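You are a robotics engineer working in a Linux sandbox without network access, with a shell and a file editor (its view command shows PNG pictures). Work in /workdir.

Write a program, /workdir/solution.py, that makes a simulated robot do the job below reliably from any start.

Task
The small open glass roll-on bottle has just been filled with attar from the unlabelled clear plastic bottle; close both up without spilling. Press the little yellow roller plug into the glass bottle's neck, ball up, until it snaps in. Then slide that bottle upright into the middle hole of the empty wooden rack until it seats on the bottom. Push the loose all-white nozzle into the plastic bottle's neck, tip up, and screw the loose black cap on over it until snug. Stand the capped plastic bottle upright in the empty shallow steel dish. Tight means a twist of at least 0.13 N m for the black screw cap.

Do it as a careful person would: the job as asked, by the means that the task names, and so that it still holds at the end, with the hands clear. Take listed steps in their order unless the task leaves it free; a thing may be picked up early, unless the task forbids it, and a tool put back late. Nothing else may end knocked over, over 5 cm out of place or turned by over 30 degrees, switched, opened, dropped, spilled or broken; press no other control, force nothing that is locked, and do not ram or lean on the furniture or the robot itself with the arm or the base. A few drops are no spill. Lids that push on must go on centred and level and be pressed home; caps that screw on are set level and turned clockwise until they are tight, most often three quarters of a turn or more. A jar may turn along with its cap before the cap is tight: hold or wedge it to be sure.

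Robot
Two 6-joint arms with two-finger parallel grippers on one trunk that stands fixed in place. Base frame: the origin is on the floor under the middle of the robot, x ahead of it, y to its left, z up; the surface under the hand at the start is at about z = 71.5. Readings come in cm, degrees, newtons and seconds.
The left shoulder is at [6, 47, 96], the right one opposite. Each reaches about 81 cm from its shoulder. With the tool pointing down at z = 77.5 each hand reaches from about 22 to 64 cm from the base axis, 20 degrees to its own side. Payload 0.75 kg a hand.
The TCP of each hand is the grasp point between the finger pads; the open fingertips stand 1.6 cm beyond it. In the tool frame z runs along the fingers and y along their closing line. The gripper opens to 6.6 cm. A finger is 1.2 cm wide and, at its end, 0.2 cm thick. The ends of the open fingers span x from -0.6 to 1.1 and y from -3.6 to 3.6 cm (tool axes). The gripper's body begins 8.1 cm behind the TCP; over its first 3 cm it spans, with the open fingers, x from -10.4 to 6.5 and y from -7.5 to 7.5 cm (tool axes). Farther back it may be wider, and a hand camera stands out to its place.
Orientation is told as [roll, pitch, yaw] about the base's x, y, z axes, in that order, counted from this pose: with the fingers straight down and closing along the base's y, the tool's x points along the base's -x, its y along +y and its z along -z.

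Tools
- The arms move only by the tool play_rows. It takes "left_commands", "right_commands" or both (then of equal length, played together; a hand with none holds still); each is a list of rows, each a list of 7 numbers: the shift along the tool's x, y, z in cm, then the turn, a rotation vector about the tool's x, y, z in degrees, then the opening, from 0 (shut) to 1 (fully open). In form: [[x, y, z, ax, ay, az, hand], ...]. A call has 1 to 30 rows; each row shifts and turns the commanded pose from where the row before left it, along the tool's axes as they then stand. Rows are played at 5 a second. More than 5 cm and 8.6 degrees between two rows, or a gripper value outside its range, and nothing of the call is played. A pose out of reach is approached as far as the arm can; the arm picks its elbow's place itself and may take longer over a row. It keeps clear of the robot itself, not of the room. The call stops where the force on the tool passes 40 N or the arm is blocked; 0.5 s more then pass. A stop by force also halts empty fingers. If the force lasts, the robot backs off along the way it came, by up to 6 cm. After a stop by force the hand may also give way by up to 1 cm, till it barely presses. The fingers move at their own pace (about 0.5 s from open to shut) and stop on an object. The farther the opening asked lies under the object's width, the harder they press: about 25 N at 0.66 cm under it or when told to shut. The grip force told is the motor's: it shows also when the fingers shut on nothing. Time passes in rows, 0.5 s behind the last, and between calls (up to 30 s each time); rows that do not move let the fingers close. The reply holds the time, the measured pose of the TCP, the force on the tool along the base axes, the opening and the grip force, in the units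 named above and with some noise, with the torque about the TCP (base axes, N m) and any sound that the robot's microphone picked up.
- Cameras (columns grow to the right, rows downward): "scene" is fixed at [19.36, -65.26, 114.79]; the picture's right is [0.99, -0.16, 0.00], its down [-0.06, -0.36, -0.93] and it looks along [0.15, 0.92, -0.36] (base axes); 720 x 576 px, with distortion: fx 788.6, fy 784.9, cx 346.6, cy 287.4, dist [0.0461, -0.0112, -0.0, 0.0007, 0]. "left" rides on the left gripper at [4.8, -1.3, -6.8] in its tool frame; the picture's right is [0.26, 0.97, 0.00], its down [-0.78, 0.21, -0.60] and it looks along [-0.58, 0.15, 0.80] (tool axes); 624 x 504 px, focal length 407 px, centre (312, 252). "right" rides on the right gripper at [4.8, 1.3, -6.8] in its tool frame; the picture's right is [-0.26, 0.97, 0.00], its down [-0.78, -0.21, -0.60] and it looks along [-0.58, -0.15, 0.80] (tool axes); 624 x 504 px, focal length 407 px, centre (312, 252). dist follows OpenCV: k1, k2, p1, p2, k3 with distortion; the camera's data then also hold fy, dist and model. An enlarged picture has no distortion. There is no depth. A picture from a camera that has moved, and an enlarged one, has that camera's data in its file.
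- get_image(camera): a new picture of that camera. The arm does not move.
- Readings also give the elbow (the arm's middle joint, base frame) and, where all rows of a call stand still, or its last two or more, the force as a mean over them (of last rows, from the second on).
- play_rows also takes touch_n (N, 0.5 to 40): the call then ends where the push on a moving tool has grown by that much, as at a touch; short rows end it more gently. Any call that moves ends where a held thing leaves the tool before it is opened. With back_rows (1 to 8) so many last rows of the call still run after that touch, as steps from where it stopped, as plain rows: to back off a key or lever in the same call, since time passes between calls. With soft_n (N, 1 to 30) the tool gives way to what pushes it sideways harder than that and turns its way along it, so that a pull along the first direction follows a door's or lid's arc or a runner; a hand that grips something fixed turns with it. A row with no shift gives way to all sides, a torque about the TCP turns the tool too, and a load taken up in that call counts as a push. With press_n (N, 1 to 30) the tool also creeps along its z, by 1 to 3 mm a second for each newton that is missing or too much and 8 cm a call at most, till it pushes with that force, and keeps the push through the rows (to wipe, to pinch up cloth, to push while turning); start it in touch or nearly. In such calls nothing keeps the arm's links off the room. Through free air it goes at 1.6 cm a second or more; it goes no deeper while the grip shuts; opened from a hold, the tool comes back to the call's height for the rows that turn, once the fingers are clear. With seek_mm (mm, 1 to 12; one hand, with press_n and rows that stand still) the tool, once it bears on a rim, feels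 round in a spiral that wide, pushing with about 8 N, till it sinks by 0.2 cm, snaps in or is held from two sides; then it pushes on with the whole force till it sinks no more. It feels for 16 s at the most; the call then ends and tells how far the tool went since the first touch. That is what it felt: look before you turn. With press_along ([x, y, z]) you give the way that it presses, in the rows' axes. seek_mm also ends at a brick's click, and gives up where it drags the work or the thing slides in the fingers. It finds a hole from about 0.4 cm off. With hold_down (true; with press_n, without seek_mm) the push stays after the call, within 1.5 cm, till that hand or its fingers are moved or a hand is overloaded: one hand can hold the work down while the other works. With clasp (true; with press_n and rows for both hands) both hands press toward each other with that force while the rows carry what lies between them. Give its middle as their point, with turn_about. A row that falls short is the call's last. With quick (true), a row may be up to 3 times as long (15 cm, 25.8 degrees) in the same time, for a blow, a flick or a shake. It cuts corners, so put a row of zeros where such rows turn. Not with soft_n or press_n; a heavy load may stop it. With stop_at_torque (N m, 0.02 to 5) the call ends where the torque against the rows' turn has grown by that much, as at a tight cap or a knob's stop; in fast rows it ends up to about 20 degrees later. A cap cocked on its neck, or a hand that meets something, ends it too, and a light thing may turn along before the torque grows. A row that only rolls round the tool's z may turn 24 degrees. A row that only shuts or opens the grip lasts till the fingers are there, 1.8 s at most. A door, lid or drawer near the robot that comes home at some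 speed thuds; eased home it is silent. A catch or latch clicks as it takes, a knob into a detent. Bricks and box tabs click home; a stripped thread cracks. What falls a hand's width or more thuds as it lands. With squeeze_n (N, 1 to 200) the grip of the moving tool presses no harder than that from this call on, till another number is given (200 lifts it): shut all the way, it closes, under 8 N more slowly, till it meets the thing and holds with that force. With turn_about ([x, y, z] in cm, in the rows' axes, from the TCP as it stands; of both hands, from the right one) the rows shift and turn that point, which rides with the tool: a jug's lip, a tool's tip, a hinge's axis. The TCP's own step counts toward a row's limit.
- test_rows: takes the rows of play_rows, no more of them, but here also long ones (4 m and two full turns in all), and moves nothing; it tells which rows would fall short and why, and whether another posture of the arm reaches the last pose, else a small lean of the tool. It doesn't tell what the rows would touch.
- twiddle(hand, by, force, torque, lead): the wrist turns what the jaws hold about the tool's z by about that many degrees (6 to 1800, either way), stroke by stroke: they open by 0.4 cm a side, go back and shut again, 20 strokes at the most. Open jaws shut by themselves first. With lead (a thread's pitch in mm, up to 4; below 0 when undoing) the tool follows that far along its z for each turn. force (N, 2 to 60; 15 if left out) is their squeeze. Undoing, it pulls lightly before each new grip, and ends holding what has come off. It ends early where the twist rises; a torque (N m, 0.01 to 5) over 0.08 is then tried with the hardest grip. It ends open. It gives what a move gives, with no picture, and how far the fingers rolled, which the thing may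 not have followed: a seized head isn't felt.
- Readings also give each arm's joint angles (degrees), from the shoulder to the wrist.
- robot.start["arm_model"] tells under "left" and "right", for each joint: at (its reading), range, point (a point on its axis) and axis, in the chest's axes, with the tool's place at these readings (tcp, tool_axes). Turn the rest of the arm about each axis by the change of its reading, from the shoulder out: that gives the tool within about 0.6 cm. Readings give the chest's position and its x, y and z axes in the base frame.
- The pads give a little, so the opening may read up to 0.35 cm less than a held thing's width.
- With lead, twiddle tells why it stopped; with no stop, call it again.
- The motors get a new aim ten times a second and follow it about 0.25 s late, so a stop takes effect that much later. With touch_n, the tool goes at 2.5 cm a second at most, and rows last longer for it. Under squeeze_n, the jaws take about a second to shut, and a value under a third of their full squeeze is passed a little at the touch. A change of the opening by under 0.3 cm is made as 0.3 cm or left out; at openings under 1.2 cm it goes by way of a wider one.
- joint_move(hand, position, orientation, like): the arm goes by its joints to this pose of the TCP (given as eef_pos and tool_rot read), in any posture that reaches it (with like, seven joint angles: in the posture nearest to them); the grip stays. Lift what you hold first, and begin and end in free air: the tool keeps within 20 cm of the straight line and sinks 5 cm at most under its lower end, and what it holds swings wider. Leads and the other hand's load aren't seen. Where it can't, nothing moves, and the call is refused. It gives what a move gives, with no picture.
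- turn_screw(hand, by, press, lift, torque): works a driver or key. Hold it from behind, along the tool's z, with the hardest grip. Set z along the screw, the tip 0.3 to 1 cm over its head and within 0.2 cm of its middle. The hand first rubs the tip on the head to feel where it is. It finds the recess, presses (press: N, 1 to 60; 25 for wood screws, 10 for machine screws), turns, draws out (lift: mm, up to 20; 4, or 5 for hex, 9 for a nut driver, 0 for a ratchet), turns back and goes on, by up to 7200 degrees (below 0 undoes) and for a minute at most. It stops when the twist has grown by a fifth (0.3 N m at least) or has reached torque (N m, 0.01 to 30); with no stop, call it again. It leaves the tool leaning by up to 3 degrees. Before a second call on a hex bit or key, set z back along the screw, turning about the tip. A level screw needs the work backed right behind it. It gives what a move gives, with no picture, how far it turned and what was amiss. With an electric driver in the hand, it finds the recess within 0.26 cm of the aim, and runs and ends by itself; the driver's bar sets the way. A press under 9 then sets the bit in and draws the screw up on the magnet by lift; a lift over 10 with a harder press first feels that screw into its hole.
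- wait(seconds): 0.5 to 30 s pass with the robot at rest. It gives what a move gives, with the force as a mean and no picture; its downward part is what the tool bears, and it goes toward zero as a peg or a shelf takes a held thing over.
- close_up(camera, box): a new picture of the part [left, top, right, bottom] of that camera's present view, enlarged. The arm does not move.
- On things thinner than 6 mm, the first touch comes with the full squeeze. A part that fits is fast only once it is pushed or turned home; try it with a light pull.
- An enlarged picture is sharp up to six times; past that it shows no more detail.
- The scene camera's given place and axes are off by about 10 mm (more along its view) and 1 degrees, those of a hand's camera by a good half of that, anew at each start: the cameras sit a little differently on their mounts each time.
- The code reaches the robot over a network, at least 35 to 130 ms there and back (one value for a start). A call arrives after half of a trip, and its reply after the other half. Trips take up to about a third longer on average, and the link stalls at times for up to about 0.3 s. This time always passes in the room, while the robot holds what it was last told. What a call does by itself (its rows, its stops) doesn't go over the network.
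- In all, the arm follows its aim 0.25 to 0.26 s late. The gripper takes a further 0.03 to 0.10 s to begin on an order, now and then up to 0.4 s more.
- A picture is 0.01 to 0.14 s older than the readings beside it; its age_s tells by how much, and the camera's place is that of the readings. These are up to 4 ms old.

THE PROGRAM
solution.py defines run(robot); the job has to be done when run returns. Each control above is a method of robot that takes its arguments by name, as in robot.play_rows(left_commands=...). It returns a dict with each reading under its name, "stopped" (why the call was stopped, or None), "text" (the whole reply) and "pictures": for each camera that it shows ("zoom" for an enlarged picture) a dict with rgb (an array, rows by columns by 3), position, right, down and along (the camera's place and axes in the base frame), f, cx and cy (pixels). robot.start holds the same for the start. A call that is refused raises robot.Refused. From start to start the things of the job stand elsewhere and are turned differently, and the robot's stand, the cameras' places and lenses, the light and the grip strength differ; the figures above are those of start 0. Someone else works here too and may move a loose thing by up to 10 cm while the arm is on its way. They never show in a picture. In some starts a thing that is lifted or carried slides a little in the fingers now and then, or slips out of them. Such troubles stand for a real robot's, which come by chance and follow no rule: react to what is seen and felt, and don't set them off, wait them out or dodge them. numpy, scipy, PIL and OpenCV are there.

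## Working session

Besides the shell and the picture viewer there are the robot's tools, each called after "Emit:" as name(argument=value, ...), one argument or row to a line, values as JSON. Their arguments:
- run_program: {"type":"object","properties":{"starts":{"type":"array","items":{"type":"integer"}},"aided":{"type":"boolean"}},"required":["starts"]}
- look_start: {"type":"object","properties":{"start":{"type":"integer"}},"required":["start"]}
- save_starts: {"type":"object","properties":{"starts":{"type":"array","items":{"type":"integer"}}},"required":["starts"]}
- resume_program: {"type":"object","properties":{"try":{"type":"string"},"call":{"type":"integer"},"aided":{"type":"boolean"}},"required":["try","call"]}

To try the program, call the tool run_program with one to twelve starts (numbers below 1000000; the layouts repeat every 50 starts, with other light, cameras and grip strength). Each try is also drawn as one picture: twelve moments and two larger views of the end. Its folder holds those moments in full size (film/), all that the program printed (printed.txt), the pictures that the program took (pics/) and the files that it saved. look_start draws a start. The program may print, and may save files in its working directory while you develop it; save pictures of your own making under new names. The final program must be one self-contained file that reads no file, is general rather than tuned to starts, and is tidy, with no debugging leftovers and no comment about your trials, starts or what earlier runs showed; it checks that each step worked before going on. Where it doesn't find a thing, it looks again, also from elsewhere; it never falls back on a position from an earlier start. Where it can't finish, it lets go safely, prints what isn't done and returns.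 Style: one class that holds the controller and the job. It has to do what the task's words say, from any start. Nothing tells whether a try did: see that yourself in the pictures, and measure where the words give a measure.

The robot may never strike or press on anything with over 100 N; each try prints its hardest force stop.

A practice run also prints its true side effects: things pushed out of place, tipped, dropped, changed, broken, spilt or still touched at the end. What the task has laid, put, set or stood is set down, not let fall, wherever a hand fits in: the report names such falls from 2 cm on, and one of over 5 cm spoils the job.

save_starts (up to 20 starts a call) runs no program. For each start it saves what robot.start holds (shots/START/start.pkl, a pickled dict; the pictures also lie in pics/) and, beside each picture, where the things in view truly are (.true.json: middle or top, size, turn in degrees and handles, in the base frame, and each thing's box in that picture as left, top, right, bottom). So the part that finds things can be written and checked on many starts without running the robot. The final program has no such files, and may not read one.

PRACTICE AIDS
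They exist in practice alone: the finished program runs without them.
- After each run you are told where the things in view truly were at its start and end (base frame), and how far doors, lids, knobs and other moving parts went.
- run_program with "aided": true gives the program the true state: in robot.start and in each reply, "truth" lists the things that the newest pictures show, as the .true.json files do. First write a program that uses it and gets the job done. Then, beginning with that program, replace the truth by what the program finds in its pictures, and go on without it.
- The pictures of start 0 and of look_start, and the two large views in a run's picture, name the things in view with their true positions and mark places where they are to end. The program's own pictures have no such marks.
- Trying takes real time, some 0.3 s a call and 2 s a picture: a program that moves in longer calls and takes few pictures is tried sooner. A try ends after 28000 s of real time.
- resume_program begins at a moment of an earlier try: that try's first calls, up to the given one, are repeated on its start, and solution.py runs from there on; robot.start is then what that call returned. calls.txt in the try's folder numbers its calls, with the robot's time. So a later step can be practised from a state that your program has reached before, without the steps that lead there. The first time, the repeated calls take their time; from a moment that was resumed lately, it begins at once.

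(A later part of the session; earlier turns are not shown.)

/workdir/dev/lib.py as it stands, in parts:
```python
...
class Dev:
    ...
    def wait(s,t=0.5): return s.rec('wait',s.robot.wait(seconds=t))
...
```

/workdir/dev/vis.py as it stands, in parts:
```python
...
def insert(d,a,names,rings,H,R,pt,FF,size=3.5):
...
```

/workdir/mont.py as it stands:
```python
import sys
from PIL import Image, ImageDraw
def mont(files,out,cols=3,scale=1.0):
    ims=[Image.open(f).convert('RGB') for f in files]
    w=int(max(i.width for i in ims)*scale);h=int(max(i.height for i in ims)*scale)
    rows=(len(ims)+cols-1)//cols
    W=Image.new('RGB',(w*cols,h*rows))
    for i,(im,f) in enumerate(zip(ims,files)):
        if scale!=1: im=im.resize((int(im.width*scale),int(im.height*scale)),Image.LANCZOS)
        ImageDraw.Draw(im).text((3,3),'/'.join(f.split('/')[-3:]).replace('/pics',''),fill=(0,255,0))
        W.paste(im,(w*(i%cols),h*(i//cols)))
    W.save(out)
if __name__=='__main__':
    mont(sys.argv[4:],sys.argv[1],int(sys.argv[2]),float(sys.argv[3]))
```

```bash
mkdir -p /workdir/src && cd /workdir && cat > src/p1_geometry.py <<'E'
"""Closes a roll-on bottle and a plastic bottle and puts both away. Lengths in cm, angles in radians."""
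import itertools
from types import SimpleNamespace

import cv2
import numpy as np
from scipy.optimize import least_squares
from scipy.spatial.transform import Rotation

DEG = np.pi / 180
UP = np.array([0.0, 0.0, 1.0])
TABLE = 71.5
CRUISE = 13.0  # height over the table at which the hand and its load pass over everything

# ---------------------------------------------------------------- the arms

JOINTS = [0, 1, 3, 4, 5, 6]  # the joints of the readings that move
DOWN = np.diag([-1.0, 1.0, -1.0])  # the tool's axes at zero roll, pitch and yaw
TIP = np.array([0.31, 0.0, 1.68])  # between the fingertips, in the tool frame
FULL_OPENING = 6.6
LAG = np.array([0.0, -1.3, -0.35, 0.0, 0.0, 0.0]) * DEG  # command minus reading, midway in the friction
SLACK = np.array([0.1, 1.1, 0.3, 0.2, 0.2, 0.22]) * DEG  # how far a command must lead to beat the friction
JERK = np.array([0.06, 0.13, 0.2, 0.1, 0.12, 0.12]) * DEG  # scatter of a joint's small step
STIFFNESS = np.array([150.0, 160.0, 290.0, 45.0, 48.0, 80.0])  # N m / rad
# Likely size of an arm's errors: joint zeros, sag per N m, base shift and turn, camera shift and turn, fingers.
ERRORS = np.r_[[2 * DEG] * 6, np.array([0.01, 0.1, 0.1, 0.5, 0.5, 0.5]) * DEG, [0.5] * 3, [0.5 * DEG] * 3,
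               [0.5] * 3, [0.5 * DEG] * 3, [0.08] * 3]


def rotation(vector):
    return cv2.Rodrigues(np.asarray(vector, float))[0]


def rotation_vector(matrix):
    return Rotation.from_matrix(matrix).as_rotvec()


def orthonormal(columns):
    left, _, right = np.linalg.svd(np.array(columns, float).T)
    return left @ right


def wrap(angle):
    return (angle + np.pi) % (2 * np.pi) - np.pi


def heading(vector):
    return np.arctan2(vector[..., 1], vector[..., 0])


def over(place, height):
    """The point at this height over a place on the table."""
    return np.array([place[0], place[1], TABLE + height])


def apart(one, other):
    return np.hypot(one[0] - other[0], one[1] - other[1])


def attitude(yaw, lean=0.0):
    """Tool axes for fingers that point down and lean forward, in the direction of the yaw."""
    return rotation(UP * yaw) @ rotation([0, -lean, 0]) @ DOWN


def yaw_of(axes):
    return np.arctan2(-axes[0, 1], axes[1, 1])


def bearing(arm, point):
    return heading(np.asarray(point)[:2] - arm.shoulder[:2])


def make_arm(start, name):
    model, picture = start["arm_model"][name], start["pictures"][name]
    chest = np.array(start["chest position"])
    points, spindles = np.array(model["point"])[JOINTS] + chest, np.array(model["axis"])[JOINTS]
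    tcp, axes = np.array(model["tcp"]) + chest, orthonormal(model["tool_axes"])
    zero = np.array(model["at"])[JOINTS] * DEG
    return SimpleNamespace(
        name=name, side=np.sign(points[1, 1]), shoulder=points[1], points=points, tcp=tcp, axes=axes, zero=zero,
        spindles=spindles / np.linalg.norm(spindles, axis=1)[:, None], limits=np.array(model["range"])[JOINTS] * DEG,
        eye=axes.T @ (picture["position"] - tcp), sight=axes.T @ camera_axes(picture),
        lens=np.array([picture["f"], picture["cx"], picture["cy"]]), size=np.array(picture["rgb"].shape[1::-1]),
        errors=np.zeros(len(ERRORS)), joints=zero.copy(), command=zero.copy(), lag=LAG.copy(),
        opening=FULL_OPENING, load=None)


def camera_axes(picture):
    return orthonormal([picture["right"], picture["down"], picture["along"]])


def chain(arm, joints):
    """The TCP and the tool's axes as the motors tell them, with a point on each joint and its axis."""
    turn, shift, points, spindles = np.eye(3), np.zeros(3), np.empty((6, 3)), np.empty((6, 3))
    for i, angle in enumerate(joints - arm.zero):
        points[i], spindles[i] = turn @ arm.points[i] + shift, turn @ arm.spindles[i]
        turn = turn @ rotation(arm.spindles[i] * angle)
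        shift = points[i] - turn @ arm.points[i]
    return turn @ arm.tcp + shift, turn @ arm.axes, points, spindles


def jacobian(arm, joints, tip):
    tcp, axes, points, spindles = chain(arm, joints)
    return np.vstack([np.cross(spindles, tcp + axes @ tip - points).T, spindles.T])


def weight_torques(arm, joints):
    """Roughly what the arm's own weight asks of each joint, in N m."""
    tcp, axes, points, spindles = chain(arm, joints)
    masses = ((1, (points[1] + points[2]) / 2, 8.0), (3, (points[2] + points[4]) / 2, 8.0),
              (4, points[4] + axes[:, 2] * 7, 8.0), (5, tcp + axes @ [-6, 0, -10], 2.0))
    return sum(weight / 100 * (np.cross(centre - points, -UP) * spindles).sum(1) * (np.arange(6) <= joint)
               for joint, centre, weight in masses)


def flange(arm, joints, errors, torques=None):
    """Where the tool frame truly is, given the arm's errors."""
    torques = weight_torques(arm, joints) if torques is None else torques
    tcp, axes = chain(arm, joints + errors[:6] + errors[6:12] * torques)[:2]
    turn = rotation(errors[15:18])
    return turn @ (tcp - arm.shoulder) + arm.shoulder + errors[12:15], turn @ axes


def tool_pose(arm, joints, tip):
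    """True place of a point that rides with the fingers, and the tool's true axes."""
    tcp, axes = flange(arm, joints, arm.errors)
    return tcp + axes @ (tip + arm.errors[24:27]), axes


def camera_pose(arm, joints, errors, torques=None):
    tcp, axes = flange(arm, joints, errors, torques)
    return tcp + axes @ (arm.eye + errors[18:21]), axes @ rotation(errors[21:24]) @ arm.sight


def solve(arm, point, axes, joints, tip=None):
    """Joint readings that bring the tip truly to a pose (without a tip: that read as this TCP), and the miss."""
    scale = np.array([1, 1, 1, 20, 20, 20])
    for _ in range(40):
        now, turn = chain(arm, joints)[:2] if tip is None else tool_pose(arm, joints, tip)
        miss = np.r_[point - now, rotation_vector(axes @ turn.T)] * scale
        if np.abs(miss).max() < 1e-3:
            break
        slopes = jacobian(arm, joints, np.zeros(3) if tip is None else tip) * scale[:, None]
        step = np.linalg.solve(slopes.T @ slopes + 0.01 * np.eye(6), slopes.T @ miss)
        joints = joints + step * min(1.0, 0.3 / np.abs(step).max())
    return joints, np.linalg.norm(miss)


def posture(arm, point, axes, tip):
    """Joint readings for a pose, with the elbow up as at the start, and the miss."""
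    joints, was, now = arm.zero.copy(), bearing(arm, arm.tcp), bearing(arm, point)
    joints[0] += (now - was) * np.sign(arm.spindles[0, 2])
    joints[5] += (wrap(yaw_of(axes) - now) - wrap(yaw_of(arm.axes) - was)) * np.sign(arm.spindles[5, 2])
    return solve(arm, point, axes, joints, tip)

E
cat > src/p3_control.py <<'E'

class Trouble(Exception):
    """A step that can't be finished."""


class AttarJob:
    """Controller of both arms, and the job done with them."""

    def __init__(self, robot):
        self.robot, self.reply = robot, robot.start
        self.left, self.right = make_arm(robot.start, "left"), make_arm(robot.start, "right")
        self.places = {}
        self.sightings = []

    # ------------------------------------------------------------ moving

    def read(self, reply):
        self.reply = reply
        for arm in (self.left, self.right):
            axes = Rotation.from_euler("xyz", reply[arm.name + "_tool_rot"], degrees=True).as_matrix() @ DOWN
            guess = np.array(reply[arm.name + "_joint angles"])[JOINTS] * DEG
            arm.joints = solve(arm, np.array(reply[arm.name + "_eef_pos"]), axes, guess)[0]

    def rest(self, seconds=0.5):
        self.read(self.robot.wait(seconds=seconds))

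    def width(self, arm):
        return self.reply[arm.name + "_grip_width"]

    def pose(self, arm, tip=TIP):
        return tool_pose(arm, arm.joints, tip)

    def play(self, arm, commands, **options):
        """Send joint commands as rows. Returns whether all of them were played."""
        rows, (point, axes) = [], chain(arm, arm.command)[:2]
        for command in commands:
            goal, goal_axes = chain(arm, command)[:2]
            turn = rotation_vector(axes.T @ goal_axes)
            count = int(max(np.linalg.norm(goal - point) / 4.5, np.linalg.norm(turn) / (8.3 * DEG))) + 1
            for _ in range(count):
                rows.append(np.r_[axes.T @ (goal - point) / count, turn / count / DEG, arm.opening / FULL_OPENING])
                axes = axes @ rotation(turn / count)
            point = goal
        for first in range(0, len(rows), 30):
            part = np.array(rows[first:first + 30]).tolist()
            self.read(self.robot.play_rows(**{arm.name + "_commands": part}, **options))
            if self.reply["stopped"] or "out of reach" in self.reply["text"]:
                arm.command, arm.lag = arm.joints.copy(), LAG.copy()
                return False
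        arm.command = commands[-1].copy()
        return True

    def anchor(self, arm):
        """Command the present pose outright, in free air: rows only add up, and drift."""
        command = arm.joints + LAG
        point, axes = chain(arm, command)[:2]
        angles = Rotation.from_matrix(axes @ DOWN.T).as_euler("xyz", degrees=True)
        try:
            self.read(self.robot.joint_move(hand=arm.name, position=point.tolist(), orientation=angles.tolist(),
                                            like=np.insert(command / DEG, 2, 0).tolist()))
        except self.robot.Refused:
            return
        arm.command, arm.lag = arm.joints.copy() if self.reply["stopped"] else command, LAG.copy()

    def move(self, arm, point, axes=None, tip=TIP, pace=3.5):
        """Take the tip along a straight line, so many cm a row, leading each joint by its friction."""
        start, start_axes = self.pose(arm, tip)
        axes = start_axes if axes is None else axes
        yaws = [bearing(arm, p) + wrap(yaw_of(a) - bearing(arm, p)) for p, a in ((start, start_axes), (point, axes))]
        first, last = (rotation(-UP * yaw) @ a for yaw, a in zip(yaws, (start_axes, axes)))
        lean = rotation_vector(last @ first.T)
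        swing = np.hypot(np.linalg.norm(lean), yaws[1] - yaws[0])
        count = int(max(np.linalg.norm(point - start) / pace, swing / (7 * DEG))) + 1
        path = [arm.joints]
        for share in np.arange(1, count + 1) / count:
            turn = rotation(UP * np.interp(share, [0, 1], yaws)) @ rotation(lean * share) @ first
            joints, miss = solve(arm, start + (point - start) * share, turn, path[-1], tip)
            if miss > 0.5:
                raise Trouble(f"the {arm.name} hand can't reach {np.round(point).tolist()}")
            path.append(joints)
        leads = arm.lag + SLACK * np.clip(np.diff(path, axis=0) / 1e-3, -1, 1)
        commands = list(path[1:] + leads)
        if not self.play(arm, commands + commands[-1:] * (count > 2)):
            return False
        arm.lag += 0.6 * (arm.command - arm.joints - leads[-1])
        return True

    def nudge(self, arm, step):
        """Turn some joints a little, and keep the others stuck where they are."""
        moving = np.abs(step) > 1e-6
        still = np.clip(arm.command - arm.joints - arm.lag, -0.6 * SLACK, 0.6 * SLACK)
        lead = arm.lag + np.where(moving, np.sign(step) * SLACK, still)
        if self.play(arm, [arm.joints + step + lead]):
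            arm.lag += np.where(moving, 0.6 * (arm.command - arm.joints - lead), 0)

    def settle(self, arm, point, axes, tip=TIP, across=0.05, height=0.1, tries=14):
        """Creep up to a pose with as few joints as possible. Returns whether it is reached."""
        scale = 1 / np.array([across, across, height] + [DEG] * 3)
        for left in range(tries, -1, -1):
            now, turn = self.pose(arm, tip)
            miss = np.r_[point - now, rotation_vector(axes @ turn.T)] * scale
            there = np.hypot(*miss[:2]) < 1 and abs(miss[2]) < 1 and np.linalg.norm(miss[3:]) < 1.3
            if there or not left:
                return there
            slopes, choices = jacobian(arm, arm.joints, tip) * scale[:, None], []
            for chosen in itertools.product((0, 1), repeat=6):
                step = np.linalg.lstsq(slopes * chosen, miss, rcond=None)[0] * chosen
                cost = np.sum((slopes @ step - miss) ** 2) + 0.25 * np.sum((slopes * chosen * JERK) ** 2)
                choices.append((cost if any(chosen) else np.inf, step))
            self.nudge(arm, min(choices, key=lambda choice: choice[0])[1])

    def grip(self, arm, opening, squeeze=200):
        arm.opening = opening
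        self.play(arm, [arm.command], squeeze_n=squeeze)
        return self.width(arm)

    def travel(self, arm, point, axes, tip=TIP, pace=3.5):
        """Rise to cruising height, cross over and come down to a pose."""
        start, lowest = self.pose(arm, tip)[0], TABLE + CRUISE
        if start[2] < lowest - 1:
            self.move(arm, over(start, CRUISE), tip=tip, pace=min(pace, 2))
        if not self.move(arm, np.r_[point[:2], max(point[2], lowest)], axes, tip, pace):
            raise Trouble(f"the {arm.name} hand was stopped on its way")
        self.anchor(arm)
        if point[2] < lowest:
            self.move(arm, point, axes, tip, min(pace, 2))

    def park(self, arm):
        self.travel(arm, over([30, 40 * arm.side], 24), attitude(0))

    # ------------------------------------------------------------ looking

    def snapshot(self, arm, point=None, span=None):
        """A picture from the hand; given a point, an enlarged one of so many cm round it."""
        if point is None:
            picture = self.robot.get_image(camera=arm.name)["pictures"][arm.name]
        else:
            eye, axes = camera_pose(arm, arm.joints, arm.errors)
            ray = (point - eye) @ axes
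            half = np.clip(span / 2 * arm.lens[0] / np.linalg.norm(ray) / arm.size[1], 1 / 12, 1 / 2) * arm.size
            middle = np.clip(arm.lens[1:] + arm.lens[0] * ray[:2] / ray[2], half, arm.size - half)
            box = np.rint(np.r_[middle - half, middle + half]).astype(int).tolist()
            picture = self.robot.close_up(camera=arm.name, box=box)["pictures"]["zoom"]
        axes = camera_axes(picture) @ arm.sight.T
        arm.joints = solve(arm, picture["position"] - axes @ arm.eye, axes, arm.joints)[0]
        return make_view(arm, picture, self.width(arm))

    def overlook(self, arm, place, yaw, lean, height):
        """A picture of a place on the table, with the camera at this height over it."""
        axes = attitude(yaw, lean)
        ray = axes @ arm.sight @ [0, -0.22, 1]
        self.travel(arm, over(place, 0) + ray * height / ray[2], axes, arm.eye)
        self.rest()
        return self.snapshot(arm)
E
cat > src/p2_vision.py <<'E'

def make_view(arm, picture, opening):
    view = SimpleNamespace(arm=arm, joints=arm.joints.copy(), torques=weight_torques(arm, arm.joints),
                           rgb=picture["rgb"], focal=picture["f"], opening=opening, maps={},
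                           centre=np.array([picture["cx"], picture["cy"]]) - 0.5)
    view.eye, view.axes = camera_pose(arm, view.joints, arm.errors, view.torques)
    return view

E
cat > dev/harness.py <<'E'

# ======== development harness (not part of the final file)
import pickle, traceback, time as _time
np.set_printoptions(precision=2, suppress=True, linewidth=200)
NM={'plug':'roller plug','glass':'roll-on bottle','rack':'bottle rack','nozzle':'white nozzle','plastic':'plain plastic bottle','cap':'black screw cap','dish':'steel drip dish'}
class Recorder:
    def __init__(s, robot):
        s._r=robot; s.Refused=robot.Refused; s.start=robot.start; s.log=[]; s.T={t['name']:t for t in robot.start.get('truth',[])}; s.out=open('o.txt','w')
    def __getattr__(s, name):
        def call(**kw):
            try: r=getattr(s._r,name)(**kw)
            except s.Refused as e:
                s.log.append((name,kw,None)); s.p('REFUSED',name,e); raise
            for t in r.get('truth',[]): s.T[t['name']]=t
            s.log.append((name,kw,{**r,'pictures':{c:{k:v for k,v in p.items() if k!='rgb'} for c,p in r['pictures'].items()}}))
            L=[l for l in r['text'].split('\n') if l and not l.startswith(('stops so','left_','right_','time','chest','truth','left joints','right joints'))]
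            if 'time' in r and (L or r['stopped']): s.p('   TEXT #%d'%len(s.log),r['stopped'],' / '.join(L)[:300])
            return r
        return call
    def p(s,*a): print(*a,file=s.out,flush=True)
    def c(s,n): return np.array(s.T[NM[n]]['centre'])
    def save(s): pickle.dump(dict(start=s.start,log=s.log),open('log.pkl','wb'))
E
cat > dev/x_survey.py <<'E'
def run(robot):
    R=Recorder(robot);job=AttarJob(R)
    V={'left':[((44,8),-40,-10,32),((44,10),0,0,24),((42,12),50,0,24),((45,5),-45,20,24),((42,10),-90,0,24),((40,10),-140,0,26),((32,6),-185,0,26),((30,-4),-100,0,30),((32,0),-55,-10,32),((28,8),-45,-20,30)],
       'right':[((44,2),40,0,32),((46,-6),0,0,26),((44,-10),-45,0,24),((44,4),50,20,24),((42,0),90,0,26),((38,-2),135,0,26),((30,-8),185,0,26),((30,0),100,0,30),((32,-4),55,-10,32),((30,-12),45,-20,30)]}
    try:
        job.park(job.right)
        for arm in(job.left,job.right):
            for i,(pl,yaw,lean,H) in enumerate(V[arm.name]):
                try: job.overlook(arm,pl,yaw*DEG,lean*DEG,H)
                except Trouble as e: R.p(e)
                R.p(arm.name,i,job.reply['time'],job.pose(arm)[0],arm.joints/DEG,(arm.command-arm.joints)/DEG)
                if i==0: job.grip(arm,0)
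            if arm is job.left: job.park(arm)
    finally: R.save()
E
cat > build.sh <<'E'
#!/bin/bash
# ./build.sh [experiment]  -> src/job.py (final), solution.py (final or final+harness)
cd /workdir; cat src/p[0-9]_*.py > src/job.py
if [ -n "$1" ]; then cat src/job.py dev/harness.py dev/$1.py > solution.py; else cp src/job.py solution.py; fi
python3 -m py_compile solution.py
E
chmod +x build.sh; ./build.sh x_survey
```

```text
(no output)
```

Emit:
run_program(
  starts=[58],
  aided=true,
)

```text
start 58: the program ran to its end; ended at 104 s after 86 calls; force stops 0; side effects: none; picture: runs/027_start58/film.png
truly, at the start (base frame, cm): roller plug middle [48.0, 11.0, 72.3], turned -90.0 degrees; roll-on bottle middle [35.5, 8.8, 74.8], turned -27.0 degrees; third rack hole top [58.0, 11.0, 72.3], turned -90.0 degrees; plain plastic bottle middle [31.8, -7.1, 76.1], turned -168.0 degrees; steel drip dish middle [54.5, -6.0, 72.4], turned -90.0 degrees; black screw cap middle [43.0, -11.0, 72.8], turned -90.0 degrees; white nozzle middle [43.0, 15.0, 72.6], turned -90.0 degrees; tester card middle [63.0, -14.0, 71.5], turned -95.0 degrees; bottle rack middle [58.0, 11.0, 73.0], turned -90.0 degrees; small glass beaker middle [64.0, -28.0, 74.4], turned -90.0 degrees
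truly, at the end (base frame, cm): roller plug middle [48.0, 11.0, 72.3], turned -90.0 degrees; roll-on bottle middle [35.5, 8.8, 74.8], turned -27.0 degrees; third rack hole top [58.0, 11.0, 72.3], turned -90.0 degrees; plain plastic bottle middle [31.8, -7.1, 76.1], turned -168.0 degrees; steel drip dish middle [54.5, -6.0, 72.4], turned -90.0 degrees; black screw cap middle [43.0, -11.0, 72.8], turned -90.0 degrees; white nozzle middle [43.0, 15.0, 72.6], turned -90.0 degrees; tester card middle [63.0, -14.0, 71.5], turned -95.0 degrees; bottle rack middle [58.0, 11.0, 73.0], turned -90.0 degrees; felt pen middle [61.4, 26.1, 71.9], turned 8.0 degrees; small glass beaker middle [64.0, -28.0, 74.4], turned -90.0 degrees
truly, parts that move: syringe plunger slides from 0 (shut) to 58 (open) mm: -0 at the start, -0 to -0 on the way, -0 at the end
```

```bash
cd /workdir && R=$(ls -d runs/*_start58 | tail -1) && cat $R/o.txt | cut -c1-250 && python3 mont.py m1.png 5 0.6 $(ls $R/pics/*_left.png $R/pics/*_right.png | grep -v /000_)
```

```text
left 0 7.7 [39.04  8.98 95.15] [ 48.3   40.72  46.14   1.57 102.08   8.41] [-0.04 -1.34 -0.3  -0.06 -0.03 -0.07]
left 1 13.3 [38.04  8.51 86.84] [49.91 34.32 72.99  0.12 73.2  49.61] [-0.03 -1.28 -0.54 -0.05  0.12 -0.09]
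left 2 17.9 [39.39  6.59 86.95] [ 50.21  38.59  65.15  -0.23  76.62 100.1 ] [ 0.02 -1.21 -0.53  0.02  0.08  0.04]
left 3 23.8 [32.25 14.36 89.47] [ 52.43   5.85 114.87  -3.94  39.36  10.02] [-0.09 -1.15 -0.46 -0.05 -0.05 -0.07]
left 4 28.5 [40.31 15.93 87.08] [ 42.36  26.78  85.46   0.18  68.02 -47.73] [-0.09 -1.19 -0.41 -0.07 -0.13  0.02]
left 5 33.1 [43.85 15.71 89.13] [ 40.05  30.31  75.37  -0.29  74.57 -99.85] [-0.06 -1.14 -0.56 -0.   -0.03 -0.03]
left 6 37.5 [38.57  7.33 89.14] [  50.8    34.42   68.26    0.16   77.34 -134.11] [-0.09 -1.   -0.6   0.03 -0.03 -0.06]
left 7 43.3 [29.16  4.87 93.1 ] [ 61.44  27.1   72.96  -0.06  80.42 -38.35] [-0.12 -1.15 -0.48 -0.07 -0.03 -0.14]
left 8 47.8 [27.4   2.52 94.39] [ 63.63  38.77  51.22   1.45 100.01   8.77] [-0.06 -1.33 -0.13 -0.11 -0.13 -0.05]
left 9 51.4 [26.21  6.71 91.87] [ 60.59  36.9   61.36   5.68 101.07  15.66] [-0.   -1.37 -0.41 -0.1   0.16 -0.02]
right 0 60.5 [35.22 -2.55 94.63] [56.61 39.22 49.21 -0.07 91.83 16.77] [ 0.06 -1.73  0.23 -0.01 -0.35  0.05]
right 1 66.1 [39.06 -4.25 88.79] [52.01 42.12 55.17  0.03 82.92 51.96] [ 0.03 -1.34 -0.44  0.04  0.22 -0.07]
right 2 70.5 [40.77 -4.57 86.81] [50.31 44.41 54.77  0.09 80.93 95.37] [-0.   -1.57  0.19 -0.03 -0.19 -0.02]
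right 3 76.4 [32.45 -6.6  89.18] [57.86 16.67 99.91 -3.68 43.45 10.03] [ 0.15 -1.31 -0.37 -0.05  0.16  0.25]
right 4 81.0 [40.4  -7.17 88.83] [ 49.36  38.77  61.14   0.05  80.44 -40.79] [ 0.11 -1.38 -0.22 -0.04  0.05  0.11]
right 5 85.6 [41.88 -8.1  88.68] [ 47.7   38.85  61.3   -0.21  80.   -87.47] [ 0.21 -1.48  0.05 -0.03 -0.15  0.28]
right 6 90.2 [37.34 -9.07 88.8 ] [  50.6    30.14   76.31    0.15   73.52 -134.34] [ 0.19 -1.57  0.04 -0.18 -0.13  0.3 ]
right 7 96.0 [29.61 -8.84 92.98] [ 58.51  20.41  83.86  -0.06  75.81 -41.5 ] [ 0.16 -1.27 -0.44 -0.04  0.08  0.25]
right 8 100.4 [27.44 -6.77 94.23] [61.31 29.48 67.6   1.23 93.19  6.38] [ 0.11 -1.28 -0.31 -0.04 -0.06  0.16]
right 9 103.8 [ 28.39 -10.95  92.13] [56.15 30.84 71.23  3.77 97.25 11.03] [ 0.13 -1.2  -0.53 -0.07  0.05  0.04]
```

View /workdir/m1.png

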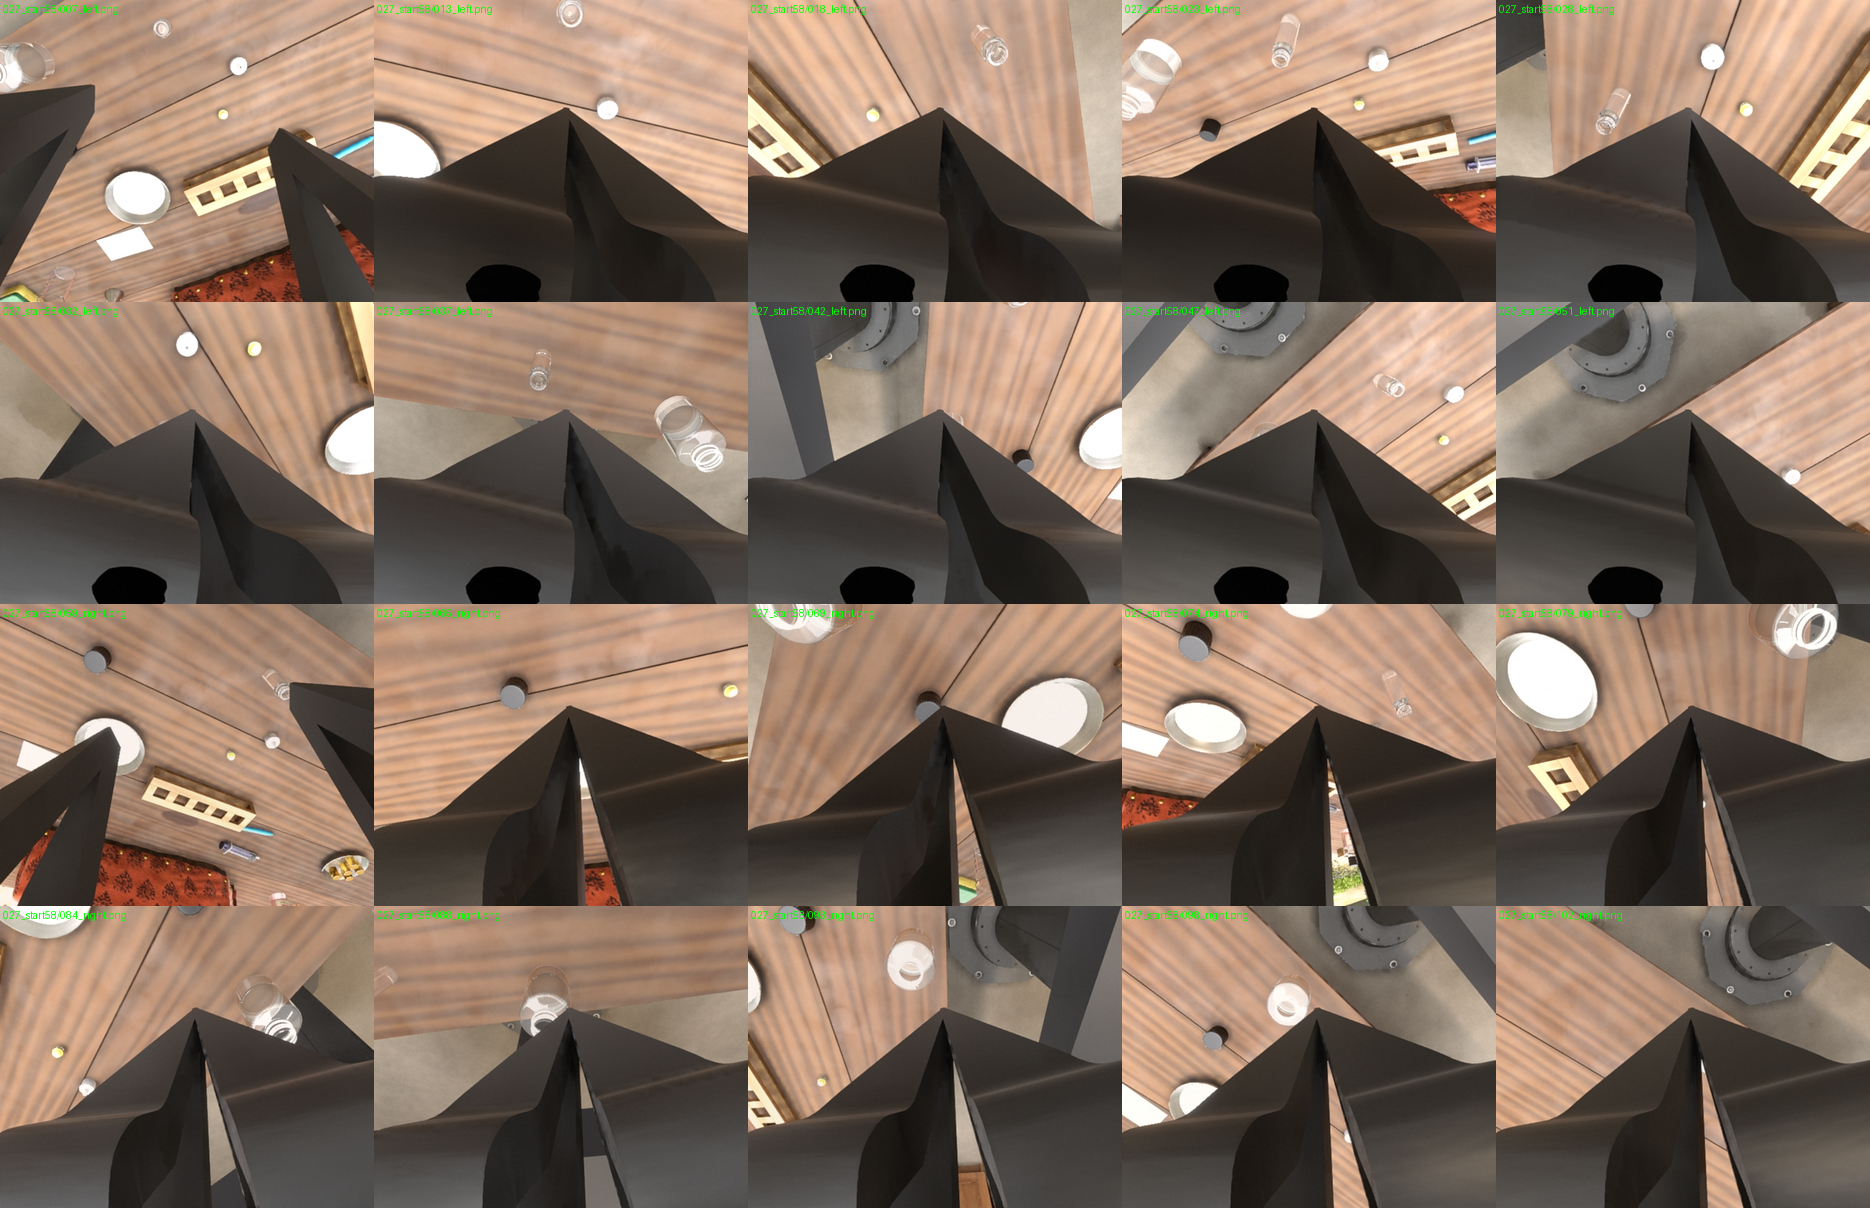

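```bash
cd /workdir
python3 - <<'E'
s=open('/workdir/src/p3_control.py').read()
s=s.replace('''        self.travel(arm, over(place, 0) + ray * height / ray[2], axes, arm.eye)
''','''        eye = over(place, 0) + ray * height / ray[2]
        wrist = eye + axes @ (WRIST - arm.eye) - arm.shoulder
        eye[:2] -= wrist[:2] * max(0.0, 1 - np.sqrt(STRETCH ** 2 - wrist[2] ** 2) / np.hypot(*wrist[:2]))
        self.travel(arm, eye + axes @ (TIP - arm.eye), axes)
''')
open('/workdir/src/p3_control.py','w').write(s)
s=open('/workdir/src/p1_geometry.py').read()
s=s.replace('''FULL_OPENING = 6.6
''','''WRIST = np.array([0.0, 0.0, -20.0])
REACH, STRETCH = 55.5, 58.0  # from shoulder to wrist: for fine work, and at the most
FULL_OPENING = 6.6
''')
open('/workdir/src/p1_geometry.py','w').write(s)
E
cat > dev/x_survey.py <<'E'
def run(robot):
    R=Recorder(robot);job=AttarJob(R)
    V={'left':[((-4,2),-90,0,24),((-7,0),0,0,28),((-8,2),50,0,24),((-6,0),-45,20,26),((-10,0),-150,0,26),((-20,-14),-70,0,32),((-20,0),-20,-10,30),((-20,-4),-120,10,26)],
       'right':[((-7,-12),90,0,26),((-10,-18),0,0,28),((-10,-20),-45,0,24),((-7,-8),50,20,26),((-12,-12),150,0,26),((-18,-28),40,-10,30),((-20,-12),80,0,30),((-20,-24),120,10,26)]}
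    try:
        job.park(job.right)
        for arm in(job.left,job.right):
            if arm is job.left: job.overlook(arm,(46,8),-45*DEG,-5*DEG,34)
            else: job.overlook(arm,(44,2),45*DEG,0,33)
            for i,(pl,yaw,lean,H) in enumerate(V[arm.name]):
                try: job.overlook(arm,R.c('rack')[:2]+pl,yaw*DEG,lean*DEG,H)
                except Trouble as e: R.p(e)
            if arm is job.left: job.park(arm)
    finally: R.save()
E
./build.sh x_survey
```

```text
(no output)
```

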